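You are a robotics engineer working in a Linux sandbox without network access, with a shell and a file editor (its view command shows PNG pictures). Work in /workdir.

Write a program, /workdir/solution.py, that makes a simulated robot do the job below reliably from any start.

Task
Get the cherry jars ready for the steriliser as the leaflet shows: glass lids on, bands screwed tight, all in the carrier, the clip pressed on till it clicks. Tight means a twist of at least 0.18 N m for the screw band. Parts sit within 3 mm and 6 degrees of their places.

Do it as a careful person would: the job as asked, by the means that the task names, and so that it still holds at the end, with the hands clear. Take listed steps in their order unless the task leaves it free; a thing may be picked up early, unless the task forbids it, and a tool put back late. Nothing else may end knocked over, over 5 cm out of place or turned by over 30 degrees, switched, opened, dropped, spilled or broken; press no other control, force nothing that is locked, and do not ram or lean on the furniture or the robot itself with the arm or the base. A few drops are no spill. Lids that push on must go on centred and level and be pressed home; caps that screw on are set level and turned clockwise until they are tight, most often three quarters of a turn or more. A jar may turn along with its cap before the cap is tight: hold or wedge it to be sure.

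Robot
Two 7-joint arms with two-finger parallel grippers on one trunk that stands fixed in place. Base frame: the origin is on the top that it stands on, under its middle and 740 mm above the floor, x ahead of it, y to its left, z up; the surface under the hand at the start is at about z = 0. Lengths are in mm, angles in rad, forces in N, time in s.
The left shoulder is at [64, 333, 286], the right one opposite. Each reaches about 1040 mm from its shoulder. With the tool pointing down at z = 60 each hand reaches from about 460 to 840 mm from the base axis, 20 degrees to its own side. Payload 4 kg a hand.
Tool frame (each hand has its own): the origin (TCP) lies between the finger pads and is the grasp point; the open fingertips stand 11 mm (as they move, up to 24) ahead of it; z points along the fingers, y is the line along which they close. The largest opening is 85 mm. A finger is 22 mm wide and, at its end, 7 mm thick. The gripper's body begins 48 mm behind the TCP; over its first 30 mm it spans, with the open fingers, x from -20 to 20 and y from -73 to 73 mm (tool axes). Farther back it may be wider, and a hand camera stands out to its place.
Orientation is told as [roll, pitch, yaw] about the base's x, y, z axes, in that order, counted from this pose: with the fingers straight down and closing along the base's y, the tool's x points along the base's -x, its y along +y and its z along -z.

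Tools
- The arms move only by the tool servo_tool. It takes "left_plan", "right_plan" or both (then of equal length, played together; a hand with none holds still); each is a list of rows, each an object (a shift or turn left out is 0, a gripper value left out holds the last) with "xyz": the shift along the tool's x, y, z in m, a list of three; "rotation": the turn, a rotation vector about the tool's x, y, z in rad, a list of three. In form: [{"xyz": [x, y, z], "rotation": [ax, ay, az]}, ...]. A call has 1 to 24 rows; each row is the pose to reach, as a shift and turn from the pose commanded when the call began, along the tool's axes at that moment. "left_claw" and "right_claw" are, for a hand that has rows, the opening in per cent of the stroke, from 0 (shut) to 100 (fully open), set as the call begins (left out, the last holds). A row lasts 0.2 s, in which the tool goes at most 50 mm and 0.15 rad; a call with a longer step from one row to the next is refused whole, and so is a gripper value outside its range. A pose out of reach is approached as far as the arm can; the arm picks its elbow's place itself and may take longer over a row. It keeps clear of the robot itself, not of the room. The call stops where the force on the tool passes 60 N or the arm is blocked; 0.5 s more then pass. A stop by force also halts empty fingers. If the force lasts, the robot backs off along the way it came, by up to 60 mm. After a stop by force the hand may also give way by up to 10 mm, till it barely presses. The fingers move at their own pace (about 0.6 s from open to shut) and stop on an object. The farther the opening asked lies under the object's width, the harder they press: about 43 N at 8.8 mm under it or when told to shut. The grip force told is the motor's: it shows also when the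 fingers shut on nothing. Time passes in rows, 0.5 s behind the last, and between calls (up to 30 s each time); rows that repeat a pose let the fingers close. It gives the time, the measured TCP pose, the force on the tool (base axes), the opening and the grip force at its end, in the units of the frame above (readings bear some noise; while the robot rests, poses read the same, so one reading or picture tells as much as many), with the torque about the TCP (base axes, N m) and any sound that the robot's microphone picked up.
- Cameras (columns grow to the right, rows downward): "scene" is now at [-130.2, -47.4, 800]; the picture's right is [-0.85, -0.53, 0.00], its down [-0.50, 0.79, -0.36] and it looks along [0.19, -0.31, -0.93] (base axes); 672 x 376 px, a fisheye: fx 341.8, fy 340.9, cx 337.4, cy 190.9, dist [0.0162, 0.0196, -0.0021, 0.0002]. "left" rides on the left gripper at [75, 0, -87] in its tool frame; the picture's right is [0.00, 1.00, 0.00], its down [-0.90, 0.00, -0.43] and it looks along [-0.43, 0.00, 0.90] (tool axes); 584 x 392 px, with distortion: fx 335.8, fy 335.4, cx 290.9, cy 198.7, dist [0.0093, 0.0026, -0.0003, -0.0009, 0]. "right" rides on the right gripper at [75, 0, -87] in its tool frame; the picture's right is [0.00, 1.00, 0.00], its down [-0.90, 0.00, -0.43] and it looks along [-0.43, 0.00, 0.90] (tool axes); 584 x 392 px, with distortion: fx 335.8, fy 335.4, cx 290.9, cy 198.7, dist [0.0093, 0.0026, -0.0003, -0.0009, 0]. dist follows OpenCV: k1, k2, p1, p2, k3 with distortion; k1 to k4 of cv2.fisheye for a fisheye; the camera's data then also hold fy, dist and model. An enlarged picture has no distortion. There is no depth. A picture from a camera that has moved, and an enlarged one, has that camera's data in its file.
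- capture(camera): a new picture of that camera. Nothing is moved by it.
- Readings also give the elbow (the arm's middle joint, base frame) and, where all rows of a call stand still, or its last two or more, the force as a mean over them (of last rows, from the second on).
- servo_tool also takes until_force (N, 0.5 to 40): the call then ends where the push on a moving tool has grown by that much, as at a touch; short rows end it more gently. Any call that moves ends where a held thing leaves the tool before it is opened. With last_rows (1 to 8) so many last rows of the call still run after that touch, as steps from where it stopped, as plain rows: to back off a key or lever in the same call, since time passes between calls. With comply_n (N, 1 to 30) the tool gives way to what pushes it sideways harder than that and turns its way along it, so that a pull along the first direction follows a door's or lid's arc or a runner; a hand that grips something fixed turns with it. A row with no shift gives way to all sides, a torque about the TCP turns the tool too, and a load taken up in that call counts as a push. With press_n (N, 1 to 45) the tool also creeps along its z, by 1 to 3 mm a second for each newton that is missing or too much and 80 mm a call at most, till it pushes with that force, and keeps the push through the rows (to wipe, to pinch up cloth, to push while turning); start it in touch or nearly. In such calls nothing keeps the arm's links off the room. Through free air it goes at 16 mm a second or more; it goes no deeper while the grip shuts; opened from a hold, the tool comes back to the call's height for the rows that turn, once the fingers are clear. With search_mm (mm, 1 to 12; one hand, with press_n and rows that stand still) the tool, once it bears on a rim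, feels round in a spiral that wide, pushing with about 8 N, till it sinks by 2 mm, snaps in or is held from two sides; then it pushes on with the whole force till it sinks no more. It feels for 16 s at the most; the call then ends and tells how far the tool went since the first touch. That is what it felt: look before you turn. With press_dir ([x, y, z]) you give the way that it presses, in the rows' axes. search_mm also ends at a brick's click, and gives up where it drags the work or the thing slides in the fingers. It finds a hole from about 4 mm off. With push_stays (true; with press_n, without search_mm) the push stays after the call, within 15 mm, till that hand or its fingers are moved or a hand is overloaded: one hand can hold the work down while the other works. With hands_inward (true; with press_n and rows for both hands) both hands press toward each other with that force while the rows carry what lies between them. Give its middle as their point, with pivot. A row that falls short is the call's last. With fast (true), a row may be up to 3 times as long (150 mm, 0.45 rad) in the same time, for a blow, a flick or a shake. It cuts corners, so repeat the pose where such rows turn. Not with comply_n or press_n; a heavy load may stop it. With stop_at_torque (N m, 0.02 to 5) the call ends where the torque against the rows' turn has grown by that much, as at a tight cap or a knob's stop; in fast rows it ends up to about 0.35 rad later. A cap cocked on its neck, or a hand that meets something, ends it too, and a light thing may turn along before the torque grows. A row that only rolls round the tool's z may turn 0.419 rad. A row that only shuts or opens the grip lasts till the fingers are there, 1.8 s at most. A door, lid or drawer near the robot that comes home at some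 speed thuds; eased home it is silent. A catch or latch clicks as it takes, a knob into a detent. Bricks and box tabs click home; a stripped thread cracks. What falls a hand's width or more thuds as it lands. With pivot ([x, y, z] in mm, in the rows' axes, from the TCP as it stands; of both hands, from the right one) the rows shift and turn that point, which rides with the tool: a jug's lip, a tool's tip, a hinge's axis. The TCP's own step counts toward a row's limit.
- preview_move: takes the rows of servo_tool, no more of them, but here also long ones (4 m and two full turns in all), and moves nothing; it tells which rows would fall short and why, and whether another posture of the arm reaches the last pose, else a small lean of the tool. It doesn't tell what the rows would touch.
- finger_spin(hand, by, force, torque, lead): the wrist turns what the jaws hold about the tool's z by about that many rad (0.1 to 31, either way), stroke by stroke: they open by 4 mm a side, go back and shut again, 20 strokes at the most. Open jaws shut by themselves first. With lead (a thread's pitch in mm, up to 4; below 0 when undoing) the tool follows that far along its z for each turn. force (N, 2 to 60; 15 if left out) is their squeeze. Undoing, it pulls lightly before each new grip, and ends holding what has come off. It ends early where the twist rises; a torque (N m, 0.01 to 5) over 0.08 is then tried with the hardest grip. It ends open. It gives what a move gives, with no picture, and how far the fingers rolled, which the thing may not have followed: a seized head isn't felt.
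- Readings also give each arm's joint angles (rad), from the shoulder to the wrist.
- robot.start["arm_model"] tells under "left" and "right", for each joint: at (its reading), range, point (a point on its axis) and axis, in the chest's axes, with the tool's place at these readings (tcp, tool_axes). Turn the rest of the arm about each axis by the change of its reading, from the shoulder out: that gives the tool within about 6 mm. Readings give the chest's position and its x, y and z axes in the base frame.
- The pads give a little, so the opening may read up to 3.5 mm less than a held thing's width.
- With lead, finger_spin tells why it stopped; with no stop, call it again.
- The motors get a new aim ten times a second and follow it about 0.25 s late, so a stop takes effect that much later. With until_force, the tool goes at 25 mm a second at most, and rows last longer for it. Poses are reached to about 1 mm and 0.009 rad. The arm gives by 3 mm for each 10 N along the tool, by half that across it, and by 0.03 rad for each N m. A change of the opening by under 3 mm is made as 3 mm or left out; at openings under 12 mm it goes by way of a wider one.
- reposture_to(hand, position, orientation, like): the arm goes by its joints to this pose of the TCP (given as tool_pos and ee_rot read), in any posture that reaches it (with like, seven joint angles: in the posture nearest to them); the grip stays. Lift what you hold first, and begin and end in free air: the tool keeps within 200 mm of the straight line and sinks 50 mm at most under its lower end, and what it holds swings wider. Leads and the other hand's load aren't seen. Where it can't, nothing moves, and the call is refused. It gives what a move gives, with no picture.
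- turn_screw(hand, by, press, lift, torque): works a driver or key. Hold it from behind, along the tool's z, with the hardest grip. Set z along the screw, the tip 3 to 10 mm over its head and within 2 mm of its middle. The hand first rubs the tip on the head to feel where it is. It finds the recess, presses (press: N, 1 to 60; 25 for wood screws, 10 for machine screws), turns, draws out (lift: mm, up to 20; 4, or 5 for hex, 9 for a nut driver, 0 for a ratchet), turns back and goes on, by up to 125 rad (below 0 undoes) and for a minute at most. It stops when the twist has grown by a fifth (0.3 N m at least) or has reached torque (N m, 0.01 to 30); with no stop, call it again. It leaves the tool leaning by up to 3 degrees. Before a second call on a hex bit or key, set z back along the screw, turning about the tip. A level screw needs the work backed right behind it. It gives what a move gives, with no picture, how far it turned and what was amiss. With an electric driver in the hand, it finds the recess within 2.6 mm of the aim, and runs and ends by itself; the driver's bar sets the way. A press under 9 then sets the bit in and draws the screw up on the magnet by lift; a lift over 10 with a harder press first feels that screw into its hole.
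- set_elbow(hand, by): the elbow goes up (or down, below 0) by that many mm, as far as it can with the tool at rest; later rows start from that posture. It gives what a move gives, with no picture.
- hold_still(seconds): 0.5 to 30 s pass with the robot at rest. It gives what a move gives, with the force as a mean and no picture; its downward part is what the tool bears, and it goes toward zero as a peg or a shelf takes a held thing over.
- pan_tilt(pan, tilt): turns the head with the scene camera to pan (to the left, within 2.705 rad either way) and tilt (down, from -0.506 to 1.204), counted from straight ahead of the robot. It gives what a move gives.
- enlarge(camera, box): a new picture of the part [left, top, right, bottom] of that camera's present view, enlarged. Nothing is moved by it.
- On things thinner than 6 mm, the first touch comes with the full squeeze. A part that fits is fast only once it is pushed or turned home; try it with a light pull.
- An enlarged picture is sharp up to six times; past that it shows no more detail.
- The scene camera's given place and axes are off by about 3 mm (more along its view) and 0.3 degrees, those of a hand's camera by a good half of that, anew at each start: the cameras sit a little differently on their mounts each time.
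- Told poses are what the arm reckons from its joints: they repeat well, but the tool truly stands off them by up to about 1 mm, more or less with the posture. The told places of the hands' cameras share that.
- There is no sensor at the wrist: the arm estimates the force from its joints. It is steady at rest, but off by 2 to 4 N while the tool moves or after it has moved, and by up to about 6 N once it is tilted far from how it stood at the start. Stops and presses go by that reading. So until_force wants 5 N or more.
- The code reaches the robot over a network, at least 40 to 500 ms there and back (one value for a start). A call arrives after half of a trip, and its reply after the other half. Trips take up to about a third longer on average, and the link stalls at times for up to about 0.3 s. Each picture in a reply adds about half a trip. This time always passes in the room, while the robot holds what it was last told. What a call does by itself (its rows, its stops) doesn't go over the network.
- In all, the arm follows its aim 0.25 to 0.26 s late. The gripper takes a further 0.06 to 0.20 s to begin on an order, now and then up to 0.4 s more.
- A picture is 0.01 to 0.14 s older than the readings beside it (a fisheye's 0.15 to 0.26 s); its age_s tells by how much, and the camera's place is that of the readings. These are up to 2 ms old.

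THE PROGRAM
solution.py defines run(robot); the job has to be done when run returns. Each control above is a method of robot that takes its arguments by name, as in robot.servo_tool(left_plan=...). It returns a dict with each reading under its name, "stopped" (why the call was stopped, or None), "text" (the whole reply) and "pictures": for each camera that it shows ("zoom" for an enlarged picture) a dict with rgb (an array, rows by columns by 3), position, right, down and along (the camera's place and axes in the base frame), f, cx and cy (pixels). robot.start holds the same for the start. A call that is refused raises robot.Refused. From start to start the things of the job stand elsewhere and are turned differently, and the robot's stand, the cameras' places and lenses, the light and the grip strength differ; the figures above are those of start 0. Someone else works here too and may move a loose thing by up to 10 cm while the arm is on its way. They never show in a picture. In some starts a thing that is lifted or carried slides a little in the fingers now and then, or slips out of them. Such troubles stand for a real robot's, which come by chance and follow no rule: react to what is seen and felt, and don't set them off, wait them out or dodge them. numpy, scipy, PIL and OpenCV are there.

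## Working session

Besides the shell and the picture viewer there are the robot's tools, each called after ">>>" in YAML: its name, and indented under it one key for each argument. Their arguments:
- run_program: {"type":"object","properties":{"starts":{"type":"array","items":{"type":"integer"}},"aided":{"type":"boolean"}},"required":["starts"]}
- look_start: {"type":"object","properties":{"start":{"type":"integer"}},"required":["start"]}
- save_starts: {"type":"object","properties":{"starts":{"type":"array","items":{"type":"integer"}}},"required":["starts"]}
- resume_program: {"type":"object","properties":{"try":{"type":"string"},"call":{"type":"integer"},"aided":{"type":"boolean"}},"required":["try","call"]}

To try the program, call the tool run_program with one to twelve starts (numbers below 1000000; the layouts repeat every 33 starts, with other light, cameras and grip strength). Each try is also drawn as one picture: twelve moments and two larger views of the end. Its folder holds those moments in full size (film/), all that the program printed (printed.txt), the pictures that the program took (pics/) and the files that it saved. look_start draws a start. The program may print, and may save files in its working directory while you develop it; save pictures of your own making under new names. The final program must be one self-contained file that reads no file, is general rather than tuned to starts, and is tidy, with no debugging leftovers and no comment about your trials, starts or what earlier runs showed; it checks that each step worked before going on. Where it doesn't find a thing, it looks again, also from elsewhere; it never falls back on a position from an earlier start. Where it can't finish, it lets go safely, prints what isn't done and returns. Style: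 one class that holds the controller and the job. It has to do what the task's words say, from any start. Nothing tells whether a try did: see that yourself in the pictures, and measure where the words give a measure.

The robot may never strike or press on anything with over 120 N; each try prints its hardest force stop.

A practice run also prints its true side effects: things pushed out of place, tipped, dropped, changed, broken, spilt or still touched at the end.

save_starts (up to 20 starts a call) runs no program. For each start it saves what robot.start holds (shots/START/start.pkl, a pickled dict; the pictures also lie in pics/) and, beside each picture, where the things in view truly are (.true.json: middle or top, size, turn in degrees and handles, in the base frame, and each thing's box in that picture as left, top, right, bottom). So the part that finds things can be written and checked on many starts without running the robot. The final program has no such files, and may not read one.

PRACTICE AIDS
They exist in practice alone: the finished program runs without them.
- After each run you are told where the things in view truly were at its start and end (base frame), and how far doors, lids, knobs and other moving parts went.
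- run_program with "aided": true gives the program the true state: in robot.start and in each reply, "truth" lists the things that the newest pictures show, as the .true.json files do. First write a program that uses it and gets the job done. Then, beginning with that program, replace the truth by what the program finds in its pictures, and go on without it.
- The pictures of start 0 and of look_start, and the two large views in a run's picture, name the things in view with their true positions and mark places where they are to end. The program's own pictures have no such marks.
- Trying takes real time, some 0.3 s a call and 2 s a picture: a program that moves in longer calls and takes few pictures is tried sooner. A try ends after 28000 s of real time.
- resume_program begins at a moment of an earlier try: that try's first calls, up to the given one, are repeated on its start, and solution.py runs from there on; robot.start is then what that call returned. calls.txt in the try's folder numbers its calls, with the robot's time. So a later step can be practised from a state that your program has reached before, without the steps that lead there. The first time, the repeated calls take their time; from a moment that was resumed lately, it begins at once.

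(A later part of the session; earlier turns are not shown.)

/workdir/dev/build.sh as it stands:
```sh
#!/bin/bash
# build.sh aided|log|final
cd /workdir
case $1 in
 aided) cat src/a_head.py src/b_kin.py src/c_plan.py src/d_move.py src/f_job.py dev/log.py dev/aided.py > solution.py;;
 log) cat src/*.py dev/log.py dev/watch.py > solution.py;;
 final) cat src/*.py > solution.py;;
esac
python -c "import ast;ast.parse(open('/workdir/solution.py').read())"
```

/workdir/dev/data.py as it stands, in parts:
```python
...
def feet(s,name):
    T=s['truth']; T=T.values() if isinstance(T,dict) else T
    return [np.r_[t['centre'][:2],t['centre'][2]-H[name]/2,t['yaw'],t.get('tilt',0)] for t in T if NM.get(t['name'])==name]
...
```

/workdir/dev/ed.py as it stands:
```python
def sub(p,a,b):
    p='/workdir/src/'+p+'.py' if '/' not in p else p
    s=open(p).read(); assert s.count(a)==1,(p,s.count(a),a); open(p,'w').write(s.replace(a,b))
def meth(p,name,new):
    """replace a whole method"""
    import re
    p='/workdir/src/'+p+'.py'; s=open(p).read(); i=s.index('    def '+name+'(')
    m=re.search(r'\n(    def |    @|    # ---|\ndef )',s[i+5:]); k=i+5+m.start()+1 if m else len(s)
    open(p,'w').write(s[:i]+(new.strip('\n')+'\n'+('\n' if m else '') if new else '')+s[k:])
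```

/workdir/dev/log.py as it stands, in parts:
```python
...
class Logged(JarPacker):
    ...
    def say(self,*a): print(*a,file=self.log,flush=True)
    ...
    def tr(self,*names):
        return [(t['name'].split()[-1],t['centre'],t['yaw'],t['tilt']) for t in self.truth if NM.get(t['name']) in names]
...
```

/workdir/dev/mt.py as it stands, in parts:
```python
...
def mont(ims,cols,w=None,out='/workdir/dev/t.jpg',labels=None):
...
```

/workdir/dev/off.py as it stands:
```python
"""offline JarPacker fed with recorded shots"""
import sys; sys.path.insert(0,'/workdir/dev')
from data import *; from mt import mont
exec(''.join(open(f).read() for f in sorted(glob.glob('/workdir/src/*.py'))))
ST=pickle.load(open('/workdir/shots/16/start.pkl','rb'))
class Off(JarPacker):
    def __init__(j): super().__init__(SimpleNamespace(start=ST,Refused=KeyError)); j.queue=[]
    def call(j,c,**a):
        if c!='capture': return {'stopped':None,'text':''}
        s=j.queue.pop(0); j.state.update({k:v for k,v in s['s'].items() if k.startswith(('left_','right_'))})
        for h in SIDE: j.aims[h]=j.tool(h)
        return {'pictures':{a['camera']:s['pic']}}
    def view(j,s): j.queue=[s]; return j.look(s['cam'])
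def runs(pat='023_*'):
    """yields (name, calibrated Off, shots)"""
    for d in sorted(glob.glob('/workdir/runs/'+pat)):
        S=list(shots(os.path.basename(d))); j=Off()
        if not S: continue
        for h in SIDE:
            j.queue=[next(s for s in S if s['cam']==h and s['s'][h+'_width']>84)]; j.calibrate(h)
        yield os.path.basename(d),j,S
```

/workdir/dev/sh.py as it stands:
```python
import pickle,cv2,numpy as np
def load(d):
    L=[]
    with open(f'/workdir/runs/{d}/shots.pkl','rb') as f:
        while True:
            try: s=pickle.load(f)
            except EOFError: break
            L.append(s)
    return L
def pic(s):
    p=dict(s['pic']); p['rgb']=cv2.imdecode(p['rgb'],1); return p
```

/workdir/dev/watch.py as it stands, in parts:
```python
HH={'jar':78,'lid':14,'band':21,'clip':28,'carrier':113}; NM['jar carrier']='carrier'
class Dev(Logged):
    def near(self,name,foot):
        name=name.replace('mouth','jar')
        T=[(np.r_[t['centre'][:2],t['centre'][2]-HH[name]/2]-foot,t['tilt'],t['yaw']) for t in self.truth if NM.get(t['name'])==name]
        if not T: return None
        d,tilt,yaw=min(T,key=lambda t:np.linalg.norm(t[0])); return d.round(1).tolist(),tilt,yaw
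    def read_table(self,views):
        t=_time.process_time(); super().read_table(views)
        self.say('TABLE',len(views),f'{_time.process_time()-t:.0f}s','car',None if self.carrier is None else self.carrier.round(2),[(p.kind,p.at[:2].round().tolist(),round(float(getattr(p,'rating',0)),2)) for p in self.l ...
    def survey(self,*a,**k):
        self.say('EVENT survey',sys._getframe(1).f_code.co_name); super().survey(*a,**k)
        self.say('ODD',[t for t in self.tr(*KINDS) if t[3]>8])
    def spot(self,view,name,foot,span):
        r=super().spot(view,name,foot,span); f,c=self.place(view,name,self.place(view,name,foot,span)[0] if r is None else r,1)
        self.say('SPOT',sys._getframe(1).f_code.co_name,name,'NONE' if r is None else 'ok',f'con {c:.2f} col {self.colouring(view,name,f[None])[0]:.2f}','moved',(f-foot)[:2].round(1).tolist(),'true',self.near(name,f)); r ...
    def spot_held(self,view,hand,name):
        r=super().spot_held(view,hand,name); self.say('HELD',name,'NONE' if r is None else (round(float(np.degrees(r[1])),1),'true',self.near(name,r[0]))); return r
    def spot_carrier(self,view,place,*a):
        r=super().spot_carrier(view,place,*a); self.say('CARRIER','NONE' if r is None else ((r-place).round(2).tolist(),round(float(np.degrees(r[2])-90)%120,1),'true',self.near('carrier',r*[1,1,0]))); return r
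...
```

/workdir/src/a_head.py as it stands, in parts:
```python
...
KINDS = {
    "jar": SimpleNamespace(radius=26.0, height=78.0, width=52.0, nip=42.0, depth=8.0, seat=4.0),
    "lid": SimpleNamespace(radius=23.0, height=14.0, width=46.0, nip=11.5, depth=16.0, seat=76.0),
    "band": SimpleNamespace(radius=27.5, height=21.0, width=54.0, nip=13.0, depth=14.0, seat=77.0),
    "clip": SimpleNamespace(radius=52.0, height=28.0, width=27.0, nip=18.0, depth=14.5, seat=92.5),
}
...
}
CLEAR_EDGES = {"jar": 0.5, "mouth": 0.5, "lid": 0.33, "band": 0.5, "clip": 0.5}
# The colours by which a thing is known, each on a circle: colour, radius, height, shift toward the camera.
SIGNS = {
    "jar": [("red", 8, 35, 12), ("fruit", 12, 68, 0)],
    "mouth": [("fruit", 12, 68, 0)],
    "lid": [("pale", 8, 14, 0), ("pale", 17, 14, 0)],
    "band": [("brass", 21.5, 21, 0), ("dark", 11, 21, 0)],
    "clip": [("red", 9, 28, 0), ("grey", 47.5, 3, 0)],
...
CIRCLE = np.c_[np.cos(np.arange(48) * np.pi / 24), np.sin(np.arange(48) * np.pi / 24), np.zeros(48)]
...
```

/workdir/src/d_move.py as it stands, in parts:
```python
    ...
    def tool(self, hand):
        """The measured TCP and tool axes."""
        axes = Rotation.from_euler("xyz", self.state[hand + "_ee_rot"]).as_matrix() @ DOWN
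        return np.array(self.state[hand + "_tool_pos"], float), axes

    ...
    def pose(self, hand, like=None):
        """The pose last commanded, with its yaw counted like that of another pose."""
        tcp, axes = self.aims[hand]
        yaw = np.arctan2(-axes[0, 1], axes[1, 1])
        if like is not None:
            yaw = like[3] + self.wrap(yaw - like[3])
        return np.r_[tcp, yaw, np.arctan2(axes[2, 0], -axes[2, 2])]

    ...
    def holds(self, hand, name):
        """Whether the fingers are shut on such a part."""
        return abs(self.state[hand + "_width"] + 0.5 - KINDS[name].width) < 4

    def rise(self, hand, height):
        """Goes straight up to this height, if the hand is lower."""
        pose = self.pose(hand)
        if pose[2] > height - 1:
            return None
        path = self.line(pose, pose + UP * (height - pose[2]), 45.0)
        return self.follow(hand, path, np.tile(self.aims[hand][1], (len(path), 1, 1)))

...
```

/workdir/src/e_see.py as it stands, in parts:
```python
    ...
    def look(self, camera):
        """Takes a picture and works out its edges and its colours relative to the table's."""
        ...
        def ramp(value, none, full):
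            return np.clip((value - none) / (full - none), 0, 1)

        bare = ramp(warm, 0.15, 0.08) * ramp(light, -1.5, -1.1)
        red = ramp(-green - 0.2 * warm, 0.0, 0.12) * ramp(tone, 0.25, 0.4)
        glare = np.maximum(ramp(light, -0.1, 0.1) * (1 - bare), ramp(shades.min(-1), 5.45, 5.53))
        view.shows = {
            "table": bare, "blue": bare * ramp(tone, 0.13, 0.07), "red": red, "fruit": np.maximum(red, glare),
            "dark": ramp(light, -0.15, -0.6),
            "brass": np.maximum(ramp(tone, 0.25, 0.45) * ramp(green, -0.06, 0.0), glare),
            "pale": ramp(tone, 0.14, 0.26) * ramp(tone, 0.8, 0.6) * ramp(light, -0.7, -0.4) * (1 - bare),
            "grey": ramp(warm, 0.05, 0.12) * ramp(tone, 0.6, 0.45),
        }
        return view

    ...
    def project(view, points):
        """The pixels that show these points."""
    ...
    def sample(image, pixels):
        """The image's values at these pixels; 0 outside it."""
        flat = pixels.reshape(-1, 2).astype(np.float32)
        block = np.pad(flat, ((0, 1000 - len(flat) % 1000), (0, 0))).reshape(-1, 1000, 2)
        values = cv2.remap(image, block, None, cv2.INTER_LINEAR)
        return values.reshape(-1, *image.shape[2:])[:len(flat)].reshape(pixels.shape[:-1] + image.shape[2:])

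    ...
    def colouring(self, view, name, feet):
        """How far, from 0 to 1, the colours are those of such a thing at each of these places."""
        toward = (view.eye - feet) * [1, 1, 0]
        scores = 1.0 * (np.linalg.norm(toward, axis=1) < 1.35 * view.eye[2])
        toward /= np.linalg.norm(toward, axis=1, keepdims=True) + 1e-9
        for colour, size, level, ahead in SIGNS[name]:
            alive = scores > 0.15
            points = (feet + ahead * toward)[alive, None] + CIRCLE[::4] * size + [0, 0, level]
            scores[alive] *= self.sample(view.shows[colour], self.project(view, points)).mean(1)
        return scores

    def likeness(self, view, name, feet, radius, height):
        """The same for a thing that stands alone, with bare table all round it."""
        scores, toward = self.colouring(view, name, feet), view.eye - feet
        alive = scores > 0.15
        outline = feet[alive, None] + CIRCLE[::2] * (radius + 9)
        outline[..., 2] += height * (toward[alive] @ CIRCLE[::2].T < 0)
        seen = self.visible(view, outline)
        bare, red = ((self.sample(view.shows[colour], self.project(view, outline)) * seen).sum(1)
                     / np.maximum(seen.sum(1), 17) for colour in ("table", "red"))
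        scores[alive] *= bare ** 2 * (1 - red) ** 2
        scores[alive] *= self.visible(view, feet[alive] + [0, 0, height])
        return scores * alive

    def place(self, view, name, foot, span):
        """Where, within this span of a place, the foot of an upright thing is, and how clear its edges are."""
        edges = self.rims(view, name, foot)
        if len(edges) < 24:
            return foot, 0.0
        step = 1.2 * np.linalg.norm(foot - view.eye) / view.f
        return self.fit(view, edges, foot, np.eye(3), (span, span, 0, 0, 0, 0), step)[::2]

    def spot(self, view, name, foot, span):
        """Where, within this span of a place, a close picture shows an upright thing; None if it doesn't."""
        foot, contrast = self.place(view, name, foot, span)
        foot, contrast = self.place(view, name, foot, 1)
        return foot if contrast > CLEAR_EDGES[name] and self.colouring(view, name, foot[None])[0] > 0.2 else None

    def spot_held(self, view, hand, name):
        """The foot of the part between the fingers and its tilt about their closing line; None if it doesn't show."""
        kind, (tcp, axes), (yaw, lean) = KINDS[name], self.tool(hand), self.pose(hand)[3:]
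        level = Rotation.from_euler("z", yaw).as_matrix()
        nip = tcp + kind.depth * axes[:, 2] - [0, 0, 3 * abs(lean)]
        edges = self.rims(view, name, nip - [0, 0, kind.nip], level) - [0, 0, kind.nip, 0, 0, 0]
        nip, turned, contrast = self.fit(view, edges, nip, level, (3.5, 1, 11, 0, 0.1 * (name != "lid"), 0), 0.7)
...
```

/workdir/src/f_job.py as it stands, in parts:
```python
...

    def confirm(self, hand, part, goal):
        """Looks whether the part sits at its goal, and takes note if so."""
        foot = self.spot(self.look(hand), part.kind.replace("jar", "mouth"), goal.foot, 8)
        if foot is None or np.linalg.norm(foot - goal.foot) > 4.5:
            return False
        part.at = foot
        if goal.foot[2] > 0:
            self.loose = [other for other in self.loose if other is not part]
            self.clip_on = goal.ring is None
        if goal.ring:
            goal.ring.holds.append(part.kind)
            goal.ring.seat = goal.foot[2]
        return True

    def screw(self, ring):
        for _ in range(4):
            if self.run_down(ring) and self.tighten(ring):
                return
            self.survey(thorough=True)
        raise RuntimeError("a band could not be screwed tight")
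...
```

```bash
cd /workdir && cat > dev/ev.sh <<'E'
#!/bin/bash
# ev.sh RUNPAT [n] : first n unusual events per run
for f in /workdir/runs/$1/log.txt; do echo "== $f"; grep -n -e EVENT -e NONE -e 'left the tool' -e heard -e REFUSED -e 'its limit' -e 'ODD \[(' -e 'out of reach' -e blocked $f | grep -v 'survey run' | head -${2:-10} | cut -c1-${3:-210}; done
E
chmod +x dev/ev.sh; dev/ev.sh '025_*' 14
```

```text
== /workdir/runs/025_start100/log.txt
28:SPOT sight jar NONE con 0.00 col 0.00 moved [0.0, 0.0] true ([-5.4, -3.9, 0.0], 0, 28.0)
54:SPOT sight jar NONE con 0.00 col 0.00 moved [0.0, 0.0] true ([-5.4, -3.9, 0.0], 0, 28.0)
56:SPOT sight clip NONE con 0.00 col 0.00 moved [0.0, 0.0] true ([-6.9, 3.9, 0.0], 0, -74.0)
62:EVENT fail take jar 
63:EVENT survey start_over
86:SPOT sight jar NONE con 0.44 col 0.08 moved [-0.6, -6.7] true ([-5.5, 1.6, 0.0], 0, -127.0)
87:SPOT sight band NONE con 0.00 col 0.00 moved [0.0, 0.0] true ([5.3, -1.7, 0.5], 0, -168.0)
88:SPOT sight lid NONE con 0.00 col 0.00 moved [0.0, 0.0] true ([-4.3, -3.2, 0.0], 0, -14.0)
95:64 128s put<fetch R 13 {} [231.1, 240.8, 178.7] [0.007, 0.0, -0.461] F [-1.2, 0.1, -0.7] Tz 0.08 -0.06 w 0.0 ['heard: thud', 'stopped in row 7 (right hand): the held thing left the tool']
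97:EVENT fail put jar 
98:EVENT survey start_over
112:ODD [('jar', [237.0, 401.0, 25.0], 2.0, 91)]
119:SPOT sight jar NONE con 0.37 col 0.86 moved [12.9, -8.2] true ([-6.4, 7.4, -14.0], 91, 2.0)
120:EVENT fail sight jar 
== /workdir/runs/025_start104/log.txt
26:SPOT sight jar NONE con 0.00 col 0.00 moved [0.0, 0.0] true ([0.8, 1.0, 0.0], 0, -151.0)
27:SPOT sight jar NONE con 0.00 col 0.00 moved [0.0, 0.0] true ([-6.0, 1.5, 0.0], 0, -144.0)
28:SPOT sight band NONE con 0.00 col 0.00 moved [0.0, 0.0] true ([-1.9, 1.0, 0.5], 0, 9.0)
57:SPOT sight jar NONE con 0.50 col 0.48 moved [-5.6, 1.8] true ([-0.4, -0.3, 0.0], 0, -144.0)
58:SPOT sight lid NONE con 0.00 col 0.00 moved [0.0, 0.0] true ([-4.6, 3.6, 0.0], 0, -132.0)
59:SPOT sight band NONE con 0.00 col 0.00 moved [0.0, 0.0] true ([-1.9, 1.0, 0.5], 0, 9.0)
85:SPOT sight lid NONE con 0.00 col 0.00 moved [0.0, 0.0] true ([-4.6, 3.6, 0.0], 0, -132.0)
86:SPOT sight lid NONE con 0.00 col 0.00 moved [0.0, 0.0] true ([-1.3, 1.6, 0.0], 0, -138.0)
87:SPOT sight band NONE con 0.00 col 0.00 moved [0.0, 0.0] true ([-0.4, 4.3, 0.5], 0, 117.0)
118:SPOT sight lid NONE con 0.00 col 0.00 moved [0.0, 0.0] true ([-1.0, 1.2, 0.0], 0, -21.0)
144:SPOT sight clip NONE con 0.61 col 0.00 moved [-1.0, 2.5] true ([0.4, -0.9, 0.0], 0, -77.0)
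145:SPOT sight band NONE con 0.00 col 0.00 moved [0.0, 0.0] true ([-0.6, 5.6, 0.5], 0, 102.0)
170:SPOT sight band NONE con 0.76 col 0.11 moved [-1.9, 6.0] true ([1.3, -0.4, 0.5], 0, 102.0)
171:SPOT sight band NONE con 0.00 col 0.00 moved [0.0, 0.0] true ([-0.7, 0.3, 0.5], 0, 9.0)
== /workdir/runs/025_start115/log.txt
46:SPOT sight jar NONE con 0.00 col 0.00 moved [0.0, 0.0] true ([-3.4, -3.5, 0.0], 0, -89.0)
47:SPOT sight jar NONE con 0.00 col 0.00 moved [0.0, 0.0] true ([0.3, -0.9, 0.0], 0, -63.0)
48:SPOT sight band NONE con 0.00 col 0.00 moved [0.0, 0.0] true ([4.1, -2.3, 0.5], 0, 111.0)
74:SPOT sight band NONE con 0.71 col 0.10 moved [3.8, -1.3] true ([0.3, -0.9, 0.5], 0, 111.0)
76:SPOT sight clip NONE con 0.00 col 0.00 moved [0.0, 0.0] true ([-1.3, -3.7, 0.0], 0, -80.0)
104:SPOT sight band NONE con 0.00 col 0.00 moved [0.0, 0.0] true ([4.1, -2.3, 0.5], 0, 111.0)
105:SPOT sight clip NONE con 0.00 col 0.00 moved [0.0, 0.0] true ([-1.3, -3.7, 0.0], 0, -80.0)
106:SPOT sight band NONE con 0.00 col 0.00 moved [0.0, 0.0] true ([3.5, -1.7, 0.5], 0, 83.0)
133:SPOT sight band NONE con 0.00 col 0.00 moved [0.0, 0.0] true ([-1.8, -2.8, 0.5], 0, -73.0)
134:SPOT sight lid NONE con 0.00 col 0.00 moved [0.0, 0.0] true ([-0.1, -3.0, 0.0], 0, 79.0)
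162:SPOT sight band NONE con 0.66 col 0.00 moved [1.9, 2.0] true ([-1.0, -2.7, 0.5], 0, 83.0)
163:SPOT sight lid NONE con 0.00 col 0.00 moved [0.0, 0.0] true ([-0.1, -3.0, 0.0], 0, 79.0)
189:SPOT sight band NONE con 0.73 col 0.14 moved [1.0, 0.6] true ([-0.1, -1.3, 0.5], 0, 83.0)
190:SPOT sight clip NONE con 0.00 col 0.00 moved [0.0, 0.0] true ([-0.1, -1.6, 0.0], 0, -80.0)
```

```bash
cd /workdir && sed -i "s/| grep -v 'survey run'/| grep -v -e 'survey run' -e 'SPOT sight' -e 'EVENT survey'/" dev/ev.sh; sed -n '50,63p;84,96p' runs/025_start100/log.txt | cut -c1-220; dev/ev.sh '025_start1[01][45]' 14
```

```text
34 reachable<approach<fetch preview_move {} ['every row is in reach']
35 73s sight<fetch R 2 {'right_claw': 84.7} [400.8, 236.5, 140.5] [-0.002, -0.002, -0.524] F [0.3, -0.1, -0.8] Tz 0.14 -0.06 w 72.0 
36 look<sight<fetch PIC right
SPOT sight jar ok con 0.61 col 0.52 moved [0.7, -0.6] true ([0.4, 0.4, 0.0], 0, -135.0)
SPOT sight jar NONE con 0.00 col 0.00 moved [0.0, 0.0] true ([-5.4, -3.9, 0.0], 0, 28.0)
SPOT sight band ok con 0.81 col 1.00 moved [-0.2, -0.2] true ([-0.3, -1.8, 0.5], 0, -168.0)
SPOT sight clip NONE con 0.00 col 0.00 moved [0.0, 0.0] true ([-6.9, 3.9, 0.0], 0, -74.0)
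RESULT sight jar 
37 74s take<fetch R 1 {} [401.7, 235.6, 129.5] [-0.002, -0.002, -0.524] F [-0.4, 0.4, -2.1] Tz 0.26 -0.07 w 72.0 
38 78s feel<take R 14 {'until_force': 8} [401.0, 235.2, 49.7] [-0.002, -0.002, -0.524] F [-0.8, 0.0, -0.2] Tz 0.32 -0.07 w 72.0 
39 80s grip<take<fetch R 1 {'right_claw': 0.0} [402.9, 236.1, 54.3] [0.011, 0.005, -0.527] F [-0.3, -2.1, 3.5] Tz 0.13 -0.07 w 0.0 
40 82s grip<take<fetch R 1 {'right_claw': 84.7} [402.7, 236.2, 53.9] [0.012, 0.005, -0.527] F [0.2, 0.1, -0.9] Tz 0.15 -0.07 w 72.0 
EVENT fail take jar 
EVENT survey start_over
59 look<sight<fetch PIC right
SPOT sight jar ok con 0.62 col 0.63 moved [3.1, -1.5] true ([-0.1, -0.0, 0.0], 0, 28.0)
SPOT sight jar NONE con 0.44 col 0.08 moved [-0.6, -6.7] true ([-5.5, 1.6, 0.0], 0, -127.0)
SPOT sight band NONE con 0.00 col 0.00 moved [0.0, 0.0] true ([5.3, -1.7, 0.5], 0, -168.0)
SPOT sight lid NONE con 0.00 col 0.00 moved [0.0, 0.0] true ([-4.3, -3.2, 0.0], 0, -14.0)
RESULT sight jar 
60 120s take<fetch R 1 {} [245.2, 314.3, 130.5] [0.002, 0.002, -0.52] F [-0.5, 0.1, -0.3] Tz 0.14 -0.07 w 72.0 
61 124s feel<take R 14 {'until_force': 8} [244.6, 314.0, 49.8] [0.002, 0.002, -0.52] F [-0.4, 0.4, -0.8] Tz 0.26 -0.06 w 72.0 
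62 125s grip<take<fetch R 1 {'right_claw': 0.0} [244.6, 313.9, 49.9] [0.003, 0.002, -0.52] F [-0.5, -0.3, -0.2] Tz 0.26 -0.06 w 51.5 
RESULT take jar 
63 126s rise<put<fetch R 1 {} [244.8, 313.8, 64.9] [0.003, 0.002, -0.52] F [-0.7, 0.5, -3.2] Tz 0.04 -0.06 w 51.5 
64 128s put<fetch R 13 {} [231.1, 240.8, 178.7] [0.007, 0.0, -0.461] F [-1.2, 0.1, -0.7] Tz 0.08 -0.06 w 0.0 ['heard: thud', 'stopped in row 7 (right hand): the held thing left the tool']
65 130s grip<put<fetch R 1 {'right_claw': 75.3} [231.2, 240.7, 178.8] [0.007, 0.0, -0.461] F [-0.3, 1.0, -2.5] Tz 0.13 -0.05 w 64.4 
== /workdir/runs/025_start104/log.txt
243:SPOT confirm band NONE con 0.69 col 0.08 moved [0.4, 0.8] true ([-0.1, 0.4, 0.5], 0, 111.0)
244:EVENT fail confirm 
277:SPOT confirm band NONE con 0.68 col 0.09 moved [-5.0, 11.7] true ([0.5, 0.7, 0.5], 0, 111.0)
278:EVENT fail confirm 
281:178 326s rise<put<fetch L 2 {} [248.3, -142.1, 194.6] [0.0, -0.019, 1.984] F [-0.5, 1.5, -0.5] Tz -0.03 0.01 w 1.3 ['stopped in row 2 (left hand): the held thing left the tool']
283:EVENT fail put band 
397:EVENT fail seat 
424:EVENT fail seat 
451:EVENT fail seat 
458:EVENT fail put band 
556:SPOT confirm band NONE con 0.65 col 0.06 moved [-0.1, -0.2] true ([-0.4, -0.3, 0.5], 0, -170.0)
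557:EVENT fail confirm 
586:EVENT fail seat 
598:SPOT confirm band NONE con 0.65 col 0.08 moved [-0.8, 0.5] true ([-0.9, -0.5, 0.5], 0, -169.0)
== /workdir/runs/025_start115/log.txt
234:SPOT confirm band NONE con 0.64 col 0.00 moved [-0.2, -0.6] true ([1.0, 0.4, 0.5], 0, 136.0)
235:EVENT fail confirm 
238:149 326s rise<put<fetch R 2 {} [228.4, 52.9, 194.0] [0.005, -0.002, 0.155] F [0.5, -0.1, -0.8] Tz -0.02 -0.06 w 0.0 ['stopped in row 2 (right hand): the held thing left the tool']
240:EVENT fail put band 
338:SPOT confirm band NONE con 0.66 col 0.00 moved [0.2, -0.3] true ([0.4, -0.2, 0.5], 0, 90.0)
339:EVENT fail confirm 
368:EVENT fail seat 
399:SPOT confirm band NONE con 0.64 col 0.00 moved [-2.0, -1.1] true ([-1.7, 4.8, 1.5], 38, 77.0)
400:EVENT fail confirm 
409:EVENT fail put band 
524:EVENT fail seat 
551:EVENT fail seat 
578:EVENT fail seat 
585:EVENT fail put band 
```

```bash
cd /workdir && cat > dev/show.py <<'E'
"""show.py RUN cols w n1 n2 ... : montage of logged pictures (RUN may change by run:n)"""
import sys; sys.path.insert(0,'/workdir/dev')
from data import *; from mt import mont
run,cols,w=sys.argv[1],int(sys.argv[2]),int(sys.argv[3]); ims=[];lab=[]; C={}
for a in sys.argv[4:]:
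    if ':' in a: run,a=a.split(':')
    if run not in C: C[run]={s['n']:s for s in load(run)}
    s=C[run][int(a)]; ims.append(pic(s)['rgb']); lab.append(f"{run[-4:]} {a} {s['who'][5:22]}")
mont(ims,cols,w,labels=lab)
E
grep -e TABLE runs/025_start100/log.txt | head -3 | cut -c1-420; grep PIC runs/025_start100/log.txt | sed -n '9,32p' | awk '{printf "%s:%s ",$1,$4}'; grep -v '^   err' runs/023_start40/log.txt | grep -B8 -m1 '13.8' | cut -c1-230;  python dev/show.py 025_start100 3 560 36 48 59 72 81 025_start115:145
```

```text
TABLE 5 5s car [215.79  40.3   -1.32] [('band', [399.0, -8.0], 0.8), ('band', [79.0, -177.0], 0.79), ('band', [435.0, -315.0], 0.76), ('jar', [250.0, 318.0], 0.72), ('jar', [407.0, 240.0], 0.64), ('jar', [429.0, 115.0], 0.56), ('clip', [333.0, -198.0], 0.56), ('lid', [19.0, -86.0], 0.53), ('lid', [236.0, -368.0], 0.48), ('lid', [170.0, -208.0], 0.44)] [[691.28, 734.26, -0.23, 230.0], [514.17, -46.11, -0.25, 220.0]] 3
TABLE 5 5s car [212.56  45.17  -1.34] [('band', [399.0, -8.0], 0.8), ('band', [81.0, -185.0], 0.78), ('band', [438.0, -323.0], 0.77), ('jar', [424.0, 334.0], 0.73), ('jar', [242.0, 316.0], 0.7), ('clip', [333.0, -198.0], 0.58), ('lid', [19.0, -87.0], 0.53), ('lid', [236.0, -368.0], 0.49), ('lid', [170.0, -209.0], 0.45)] [[694.78, 736.89, -0.23, 225.0], [514.02, -47.78, -0.25, 220.0]] 32
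TABLE 5 5s car [212.56  45.17  -1.34] [('band', [399.0, -8.0], 0.79), ('band', [79.0, -177.0], 0.78), ('band', [438.0, -323.0], 0.76), ('jar', [424.0, 334.0], 0.72), ('clip', [333.0, -198.0], 0.59), ('lid', [19.0, -87.0], 0.54), ('jar', [230.0, 402.0], 0.48), ('lid', [236.0, -367.0], 0.47), ('lid', [171.0, -208.0], 0.43)] [[694.47, 737.18, -0.23, 225.0], [514.04, -47.56, -0.25, 220.0]] 29
26:right 31:right 36:right 47:left 48:right 50:scene 52:scene 54:scene 59:right 70:left 71:right 73:scene 75:scene 77:scene 83:right 89:left 90:right 92:scene 94:scene 96:scene 101:right 107:left 108:right 110:scene 94 picture<take<fetch PIC right
LOOSE jar [391. 298.   0.] [397. 298. -13.  90.]
95 158s take R 1 {} [397.1, 296.5, 130.8] [0.002, -0.169, 1.569] F [1.5, 1.2, -0.1] Tz 0.34 w 71.9 
96 162s take R 8 {'until_force': 10} [396.7, 296.4, 50.1] [0.002, -0.169, 1.569] F [0.8, -0.3, 1.3] Tz 0.2 w 71.9 
97 164s grip<take<fetch R 1 {'right_claw': 0.0} [396.6, 296.5, 50.6] [0.002, -0.169, 1.569] F [0.9, -0.2, 1.5] Tz 0.23 w 51.5 
98 165s rise R 1 {} [397.4, 296.2, 65.3] [0.002, -0.169, 1.569] F [1.3, 1.6, -1.4] Tz 0.23 w 51.1 
99 169s put<fetch R 17 {} [113.4, 89.3, 144.2] [-0.002, -0.171, 1.625] F [1.1, 0.8, -0.6] Tz 0.18 w 51.1 
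100 picture<put<fetch PIC right
HELD jar (array([  0.7,   1.3, -13.8]), np.float64(89.0))Traceback (most recent call last):
  File "/workdir/dev/show.py", line 8, in <module>
    s=C[run][int(a)]; ims.append(pic(s)['rgb']); lab.append(f"{run[-4:]} {a} {s['who'][5:22]}")
      ~~~~~~^^^^^^^^
KeyError: 72
```

```bash
cd /workdir && grep 'confirm.*PIC' runs/025_start115/log.txt | sed -n 7p; python dev/show.py 025_start100 3 584 36 52 75 83 101 025_start115:$(grep 'confirm.*PIC' runs/025_start115/log.txt | sed -n 7p | cut -d' ' -f1); sed -n '222,240p' runs/025_start115/log.txt | cut -c1-200
```

```text
146 look<confirm<put<fetch PIC right
RESULT take band 
139 305s rise<put<fetch R 1 {} [498.6, 69.6, 42.3] [0.005, 0.0, -0.265] F [1.4, -0.5, -0.3] Tz -0.08 -0.05 w 54.5 
140 309s put<fetch R 14 {} [246.4, 56.4, 194.3] [-0.003, 0.0, 0.154] F [0.6, 0.4, -0.6] Tz -0.06 -0.06 w 54.5 
141 look<aim<put<fetch PIC right
HELD band (0.0, 'true', ([1.5, 1.0, -0.2], 0, 136.0))
SPOT find_top lid ok con 0.67 col 1.00 moved [1.2, -0.5] true ([-0.2, 0.8, 0.0], 0, 174.0)
142 311s aim<put<fetch R 1 {} [228.4, 53.3, 193.8] [-0.002, -0.001, 0.154] F [-0.1, 2.4, -1.0] Tz 0.04 -0.06 w 54.5 
143 316s feel<seat<put R 18 {'until_force': 8} [228.0, 53.4, 104.3] [-0.002, 0.0, 0.154] F [0.5, 1.0, 2.3] Tz -0.02 -0.06 w 54.5 ['stopped in row 17 (right hand): the force on the tool changed by as m
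RESULT seat 
144 317s grip<put<fetch R 1 {'right_claw': 77.6} [228.0, 53.4, 104.3] [-0.002, 0.0, 0.154] F [0.5, 1.0, 2.1] Tz -0.05 -0.06 w 66.5 
145 318s rise<put<fetch R 3 {} [228.3, 53.3, 194.4] [0.0, -0.002, 0.154] F [-0.3, 1.7, 0.1] Tz -0.01 -0.06 w 66.5 
146 look<confirm<put<fetch PIC right
SPOT confirm band NONE con 0.64 col 0.00 moved [-0.2, -0.6] true ([1.0, 0.4, 0.5], 0, 136.0)
EVENT fail confirm 
147 323s feel<put<fetch R 16 {'until_force': 8} [228.4, 53.5, 103.8] [-0.002, 0.0, 0.154] F [1.0, 0.2, 2.2] Tz -0.06 -0.06 w 66.5 
148 325s grip<put<fetch R 1 {'right_claw': 0.0} [228.4, 53.6, 104.2] [-0.002, 0.0, 0.154] F [0.9, 0.3, 2.2] Tz -0.06 -0.06 w 54.5 
149 326s rise<put<fetch R 2 {} [228.4, 52.9, 194.0] [0.005, -0.002, 0.155] F [0.5, -0.1, -0.8] Tz -0.02 -0.06 w 0.0 ['stopped in row 2 (right hand): the held thing left the tool']
150 328s grip<put<fetch R 1 {'right_claw': 77.6} [228.3, 52.9, 194.1] [0.005, -0.002, 0.155] F [0.7, -0.1, -1.0] Tz -0.03 -0.06 w 65.5 
EVENT fail put band 
```

View /workdir/dev/t.jpg

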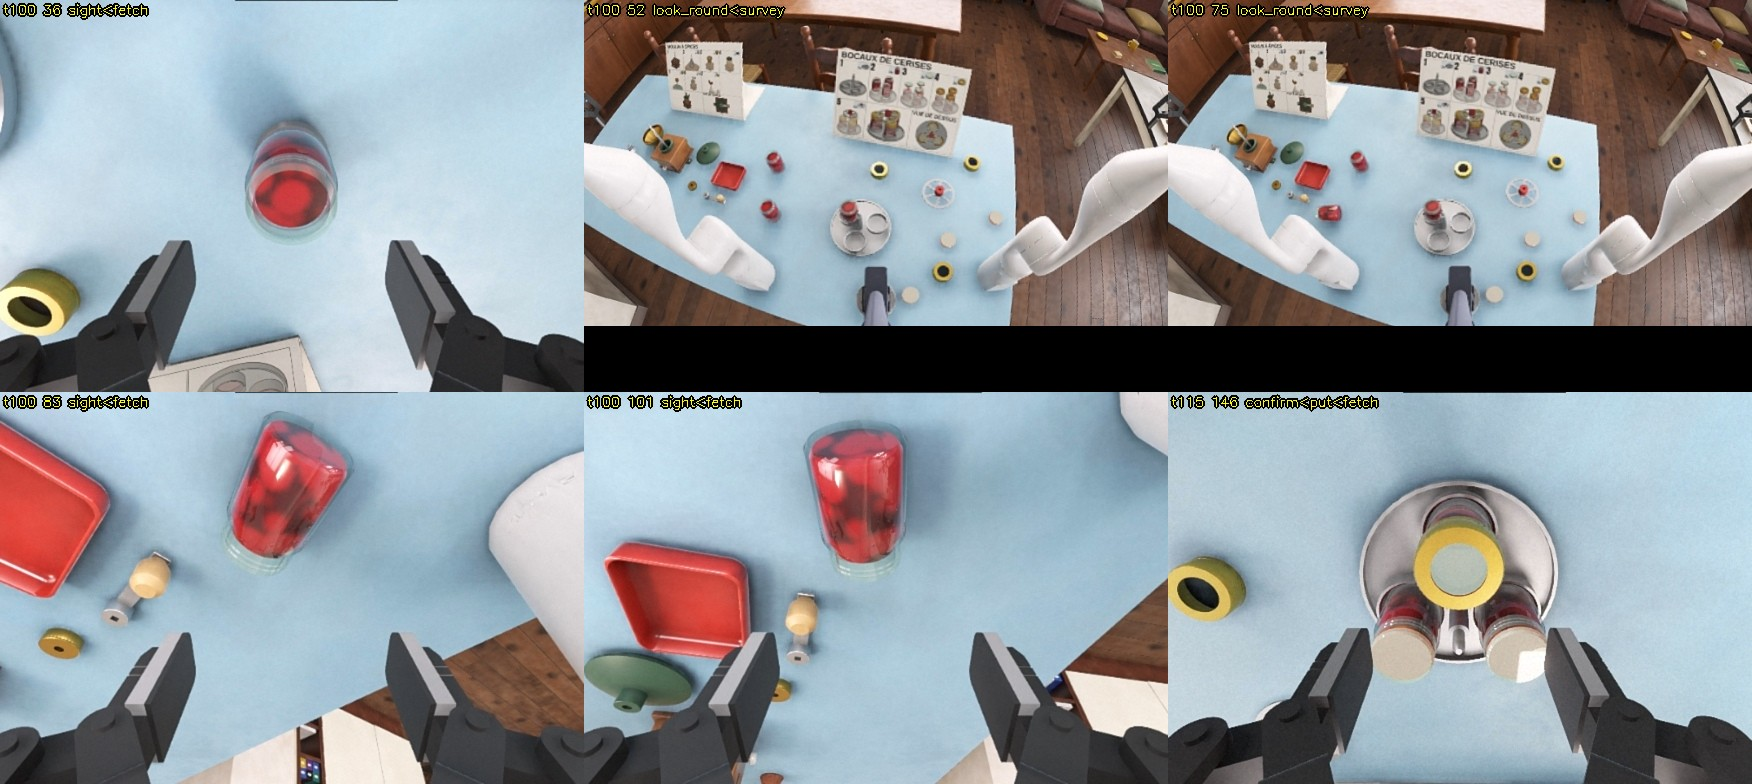

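```bash
cd /workdir && grep -c 'left the tool' runs/025_*/log.txt; grep -h -e '^HELD' runs/025_*/log.txt | awk '{print}' | sed 's/.true., //' | cut -c6-70 | head -40 | paste - - ; grep -h -e '^CARRIER' runs/025_*/log.txt | cut -c1-100 | head -14; grep -h -e 'SPOT find_top' -e 'SPOT confirm [ml]' runs/025_start115/log.txt | head -16 | cut -c6-110
```

```text
runs/025_start100/log.txt:1
runs/025_start104/log.txt:1
runs/025_start115/log.txt:1
jar (-0.4, ([0.5, -0.5, -0.4], 0, -137.0))	jar (-0.3, ([0.6, 0.5, -0.8], 0, 171.0))
jar (-0.1, ([-0.5, 0.3, -0.0], 0, 19.0))	jar (-1.4, ([-0.7, -0.1, -0.9], 1, -158.0))
jar (1.6, ([-0.4, 1.2, -1.3], 2, -168.0))	lid (0.0, ([1.2, -0.8, 4.5], 0, -144.0))
lid (0.0, ([-0.6, 0.6, 0.0], 1, -153.0))	lid (0.0, ([0.6, 0.2, -0.4], 0, -102.0))
band (0.3, ([0.8, -0.3, -1.0], 0, 63.0))	band (1.2, ([0.6, 0.9, 0.7], 0, 111.0))
band (1.5, ([-0.3, 1.0, -0.8], 1, 111.0))	band (0.2, ([0.1, -1.3, -1.1], 0, 169.0))
band (0.3, ([-0.4, -0.7, -0.5], 0, 169.0))	band (0.2, ([-0.1, -1.0, -0.5], 0, 168.0))
band (1.3, ([-0.7, -0.4, 0.3], 0, -172.0))	band (0.7, ([-0.5, -1.0, -0.3], 0, -169.0))
band (-2.0, ([0.1, 0.5, 0.0], 3, -169.0))	jar (-0.2, ([0.1, -0.9, -0.5], 0, -20.0))
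jar (0.1, ([-0.1, 0.2, -0.8], 0, -59.0))	jar (-0.2, ([1.5, -0.6, -0.5], 0, -140.0))
lid (0.0, ([0.6, 0.4, -0.6], 0, 131.0))	lid (0.0, ([-0.6, -0.7, -0.4], 1, 174.0))
lid (0.0, ([0.9, 0.5, 0.6], 2, 133.0))	band (0.0, ([1.5, 1.0, -0.2], 0, 136.0))
band (-0.2, ([-0.3, 0.8, -0.6], 0, 92.0))	band (1.5, ([-0.1, 1.3, -1.0], 1, 90.0))
band (0.8, ([-0.1, 0.4, -0.3], 1, 90.0))	band (0.0, ([-0.5, 0.4, -1.2], 0, 96.0))
band (1.0, ([-1.1, 0.1, -0.6], 1, 96.0))	band (0.0, ([-0.5, -0.5, -0.4], 0, 91.0))
band (0.0, ([0.8, 0.5, -0.3], 0, 104.0))	band (0.3, ([0.8, 0.4, -0.7], 0, 109.0))
band (0.7, ([-0.3, -1.4, -0.7], 0, -34.0))	band (0.2, ([1.0, -1.3, -0.7], 0, -65.0))
band (0.7, ([0.8, -0.9, -0.5], 0, -63.0))	
CARRIER ([-0.32, -2.81, -1.32], 74.4, 'true', ([-2.8, 4.7, 0.5], 0, -167.0))
CARRIER ([-3.23, 4.87, -0.02], 73.1, 'true', ([0.4, -0.2, 0.5], 0, -167.0))
CARRIER ([-0.31, -0.71, -0.01], 72.7, 'true', ([0.8, 0.5, 0.5], 0, -167.0))
CARRIER ([0.72, -1.56, 0.95], 84.4, 'true', ([-3.7, 5.3, 0.5], 0, 84.0))
CARRIER ([-3.54, 5.65, -0.01], 83.6, 'true', ([-0.2, -0.3, 0.5], 0, 84.0))
CARRIER ([-0.26, 0.19, -0.0], 83.6, 'true', ([0.1, -0.5, 0.5], 0, 84.0))
CARRIER ([0.03, -0.22, 0.0], 83.7, 'true', ([0.0, -0.3, 0.5], 0, 84.0))
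CARRIER ([0.84, -0.54, 0.99], 86.9, 'true', ([-3.0, -3.5, 0.5], 0, 84.0))
CARRIER ([4.88, -0.44, -3.0], 98.2, 'true', ([-4.2, 3.5, 0.5], 0, 98.0))
CARRIER ([-5.89, 4.12, 0.0], 98.3, 'true', ([1.7, -0.7, 0.5], 0, 98.0))
CARRIER ([1.62, -0.08, 0.0], 98.5, 'true', ([0.1, -0.6, 0.5], 0, 98.0))
CARRIER ([-1.42, -0.06, 0.01], 98.9, 'true', ([1.5, -0.5, 0.5], 0, 98.0))
CARRIER ([0.08, 0.71, -0.91], 97.8, 'true', ([1.6, -5.8, 0.5], 0, 98.0))
CARRIER ([-0.37, -0.87, 1.14], 95.3, 'true', ([-1.5, -6.6, 0.5], 0, 99.0))
confirm mouth ok con 0.69 col 1.00 moved [-0.6, -0.6] true ([0.8, -0.2, 0.0], 0, -20.0)
confirm mouth ok con 0.72 col 1.00 moved [0.4, 0.6] true ([0.0, -1.1, 0.0], 0, -59.0)
confirm mouth ok con 0.68 col 0.99 moved [0.6, 0.5] true ([0.8, -0.7, 0.0], 0, -140.0)
find_top mouth ok con 0.73 col 1.00 moved [0.9, -0.4] true ([0.8, -0.2, 0.0], 0, -59.0)
confirm lid ok con 0.71 col 1.00 moved [-1.0, 0.2] true ([0.8, -0.4, 0.0], 0, 131.0)
find_top mouth ok con 0.76 col 1.00 moved [0.1, 1.4] true ([0.4, -1.2, 0.0], 0, -140.0)
confirm lid ok con 0.58 col 1.00 moved [-0.9, -0.4] true ([0.3, -0.8, 0.0], 0, 174.0)
find_top mouth ok con 0.70 col 1.00 moved [-1.6, -1.5] true ([1.0, -0.4, 0.0], 0, -20.0)
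confirm lid ok con 0.68 col 1.00 moved [-0.9, 0.9] true ([1.9, -0.3, 0.0], 0, 132.0)
find_top lid ok con 0.67 col 1.00 moved [1.2, -0.5] true ([-0.2, 0.8, 0.0], 0, 174.0)
find_top lid ok con 0.70 col 1.00 moved [-0.6, 0.8] true ([0.6, -0.4, 0.0], 0, 131.0)
find_top lid ok con 0.54 col 0.62 moved [8.8, -12.7] true ([-83.2, 40.2, 0.0], 0, -179.0)
find_top lid ok con 0.54 col 0.64 moved [0.6, -0.5] true ([-83.8, 40.7, 0.0], 0, -179.0)
find_top lid ok con 0.46 col 0.42 moved [-8.2, -9.0] true ([10.8, 0.7, 0.0], 0, -179.0)
find_top lid ok con 0.48 col 0.44 moved [9.9, 6.4] true ([0.9, -5.7, 0.0], 0, -179.0)
find_top lid ok con 0.45 col 0.40 moved [-9.8, -5.4] true ([10.7, -0.3, 0.0], 0, -179.0)
```

```bash
cd /workdir && python - <<'E'
import sys; sys.path.insert(0,'/workdir/dev')
from ed import *
sub('a_head','''    "mouth": [("fruit", 12, 68, 0)],
''','')
sub('a_head','CLEAR_EDGES = {"jar": 0.5, "mouth": 0.5, "lid": 0.33, "band": 0.5, "clip": 0.5}\n','''# What a close picture must show of an upright thing: its edges' contrast, and its top's colour, radius and height.
TOPS = {"jar": (0.48, "red", 12, 68), "mouth": (0.5, "red", 12, 68), "lid": (0.33, "pale", 17, 14),
        "band": (0.5, "brass", 21.5, 21), "clip": (0.5, "red", 9, 28)}
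''')
meth('e_see','colouring','')
s=open('src/e_see.py').read(); i=s.index('    def likeness('); k=s.index('        alive = scores > 0.15\n        outline')
s=s[:i]+'''    def likeness(self, view, name, feet, radius, height):
        """How far, from 0 to 1, the colours are those of such a thing standing alone at each of these places."""
        toward = (view.eye - feet) * [1, 1, 0]
        scores = 1.0 * (np.linalg.norm(toward, axis=1) < 1.35 * view.eye[2])
        toward /= np.linalg.norm(toward, axis=1, keepdims=True) + 1e-9
        for colour, size, level, ahead in SIGNS[name]:
            alive = scores > 0.15
            points = (feet + ahead * toward)[alive, None] + CIRCLE[::4] * size + [0, 0, level]
            scores[alive] *= self.sample(view.shows[colour], self.project(view, points)).mean(1)
'''+s[k:]
open('src/e_see.py','w').write(s)
meth('e_see','spot','''
    def spot(self, view, name, foot, span):
        """Where, within this span of a place, a close picture shows an upright thing; None if it doesn't."""
        foot, contrast = self.place(view, name, self.place(view, name, foot, span)[0], 1)
        return foot if contrast > TOPS[name][0] and self.colouring(view, name, foot) > 0.7 else None

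    def colouring(self, view, name, foot):
        """The share of a thing's top that has the right colour or gleams."""
        colour, radius, height = TOPS[name][1:]
        pixels = self.project(view, foot + CIRCLE * radius + [0, 0, height])
        return self.sample(np.maximum(view.shows[colour], view.shows["glare"]), pixels).mean()
''')
sub('e_see','''            "dark": ramp(light, -0.15, -0.6),''','''            "dark": ramp(light, -0.15, -0.6), "glare": glare,''')
sub('dev/watch.py','self.colouring(view,name,f[None])[0]','self.colouring(view,name,f)')
sub('dev/watch.py',"""        self.say('ODD',[t for t in self.tr(*KINDS) if t[3]>8])
""","""        odd=[t for t in self.all.values() if t[3]>8]; self.say('ODD',odd)
        if odd and ABORT: raise RuntimeError('odd '+str(odd))
    def call(self,c,**a):
        r=super().call(c,**a)
        if c=='capture':
            if a['camera']=='left' and 'survey'==sys._getframe(3).f_code.co_name or 'survey'==sys._getframe(2).f_code.co_name and a['camera']=='left': self.all={}
            self.all.update({str(t):t for t in self.tr(*KINDS)})
        return r
    all={}
""")
sub('dev/watch.py',"class Dev(Logged):","ABORT=True\nclass Dev(Logged):")
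sub('dev/watch.py',"""        self.say('SPOT',""","""        if c>0: self.say('SPOT',""")
meth('f_job','confirm','''
    def confirm(self, hand, part, goal):
        """Looks whether the part sits at its goal, and takes note if so."""
        for _ in range(2):
            foot = self.spot(self.look(hand), part.kind.replace("jar", "mouth"), goal.foot, 8)
            if foot is not None and np.linalg.norm(foot - goal.foot) < 4.5:
                break
            self.rise(hand, self.pose(hand)[2] + 25)
        else:
            return False
        part.at = foot
        if goal.foot[2] > 0:
            self.loose = [other for other in self.loose if other is not part]
            self.clip_on = goal.ring is None
        if goal.ring:
            goal.ring.holds.append(part.kind)
            goal.ring.seat = goal.foot[2]
        return True
''')
E
cat > /tmp/z.py <<'E'
import sys; sys.path.insert(0,'/workdir/dev')
from off import *
import collections
np.set_printoptions(suppress=True,linewidth=200)
E=collections.defaultdict(list); rng=np.random.default_rng(0)
for name,j,S in runs():
    for s in S:
        if 'survey' in s['who']: continue
        h=s['cam']; tcp=np.array(s['s'][h+'_tool_pos']); w=s['s'][h+'_width']
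        if abs(s['s'][h+'_ee_rot'][1])>.8 or tcp[2]<110: continue
        v=None
        for k,K in KINDS.items():
            loose='take' in s['who']
            if abs(w-K.width-(20 if loose else 11))>2.5: continue
            for f in feet(s,k):
                if np.hypot(*(f[:2]-tcp[:2]))<12 and f[4]<3 and (f[2]<2 if loose else abs(f[2]-K.seat)<8 and (k!='jar' or tcp[2]<160)):
                    v=v or j.view(s); n='mouth' if k=='jar' and not loose else k
                    f0=f[:3]+np.r_[rng.uniform(-1,1,2)*(20 if loose else 12),0]
                    o,c=j.place(v,n,j.place(v,n,f0,24 if loose else 16)[0],1)
                    E[n,loose].append(np.r_[np.linalg.norm(o-f[:3]),c,j.colouring(v,n,o)])
                    if E[n,loose][-1][0]>3 or E[n,loose][-1][2]<.8: print(name,s['n'],n,E[n,loose][-1].round(2))
for k,v in sorted(E.items()):
    v=np.array(v); print(k,len(v),'mean',v.mean(0).round(2),'min',v.min(0).round(2),'max',v.max(0).round(2))
E
python /tmp/z.py; bash dev/build.sh log
```

```text
023_start33 165 lid [0.95 0.52 0.63]
023_start33 181 lid [4.09 0.53 1.  ]
023_start34 173 lid [14.69  0.54  0.74]
023_start39 28 mouth [0.84 0.65 0.79]
023_start40 116 lid [47.23  0.06  0.  ]
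023_start40 125 lid [45.1   0.13  0.  ]
023_start40 134 lid [45.79  0.09  1.  ]
023_start40 143 lid [46.83  0.09  1.  ]
023_start40 152 lid [48.75  0.05  1.  ]
023_start40 161 lid [36.96  0.14  1.  ]
023_start40 170 lid [20.35  0.04  1.  ]
023_start44 152 band [3.08 0.65 1.  ]
023_start48 128 lid [2.06 0.59 0.71]
023_start48 163 lid [1.61 0.56 0.63]
023_start61 129 lid [10.96  0.53  0.48]
023_start61 147 lid [3.51 0.56 0.66]
023_start61 187 lid [0.86 0.55 0.63]
('band', False) 82 mean [1.07 0.66 1.  ] min [0.09 0.61 1.  ] max [3.08 0.74 1.  ]
('band', True) 28 mean [1.   0.72 1.  ] min [0.47 0.68 1.  ] max [2.08 0.74 1.  ]
('clip', False) 6 mean [0.51 0.66 1.  ] min [0.13 0.62 1.  ] max [0.84 0.71 1.  ]
('clip', True) 6 mean [1.05 0.66 1.  ] min [0.39 0.64 1.  ] max [1.94 0.69 1.  ]
('jar', True) 41 mean [0.77 0.67 1.  ] min [0.09 0.61 0.94] max [1.77 0.71 1.  ]
('lid', False) 36 mean [1.75 0.65 0.93] min [0.12 0.5  0.48] max [14.69  0.75  1.  ]
('lid', True) 40 mean [8.05 0.48 0.95] min [0.1  0.04 0.  ] max [48.75  0.68  1.  ]
('mouth', False) 35 mean [0.81 0.68 0.99] min [0.16 0.62 0.79] max [1.86 0.72 1.  ]
```

```bash
cd /workdir && cat > /tmp/z2.py <<'E'
import sys; sys.path.insert(0,'/workdir/dev')
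from off import *
W={'33':[165,181],'34':[173],'48':[128,163],'61':[129,147,187]}; a=[];b=[]
for name,j,S in runs():
    for s in S:
        if s['n'] in W.get(name[-2:],[]):
            v=j.view(s); tcp=j.tool(s['cam'])[0]; f=min(feet(s,'lid'),key=lambda f:np.hypot(*(f[:2]-tcp[:2])))
            c=j.project(v,f[:3]+[0,0,10]).astype(int); sl=np.s_[max(c[1]-75,0):c[1]+75,c[0]-75:c[0]+75]
            a.append(v.rgb[sl]); b.append(np.dstack([v.shows[k][sl]*255 for k in('pale','table','glare')]))
mont(a[:4]+b[:4]+a[4:]+b[4:],4,w=300)
E
python /tmp/z2.py
```

```text
(no output)
```

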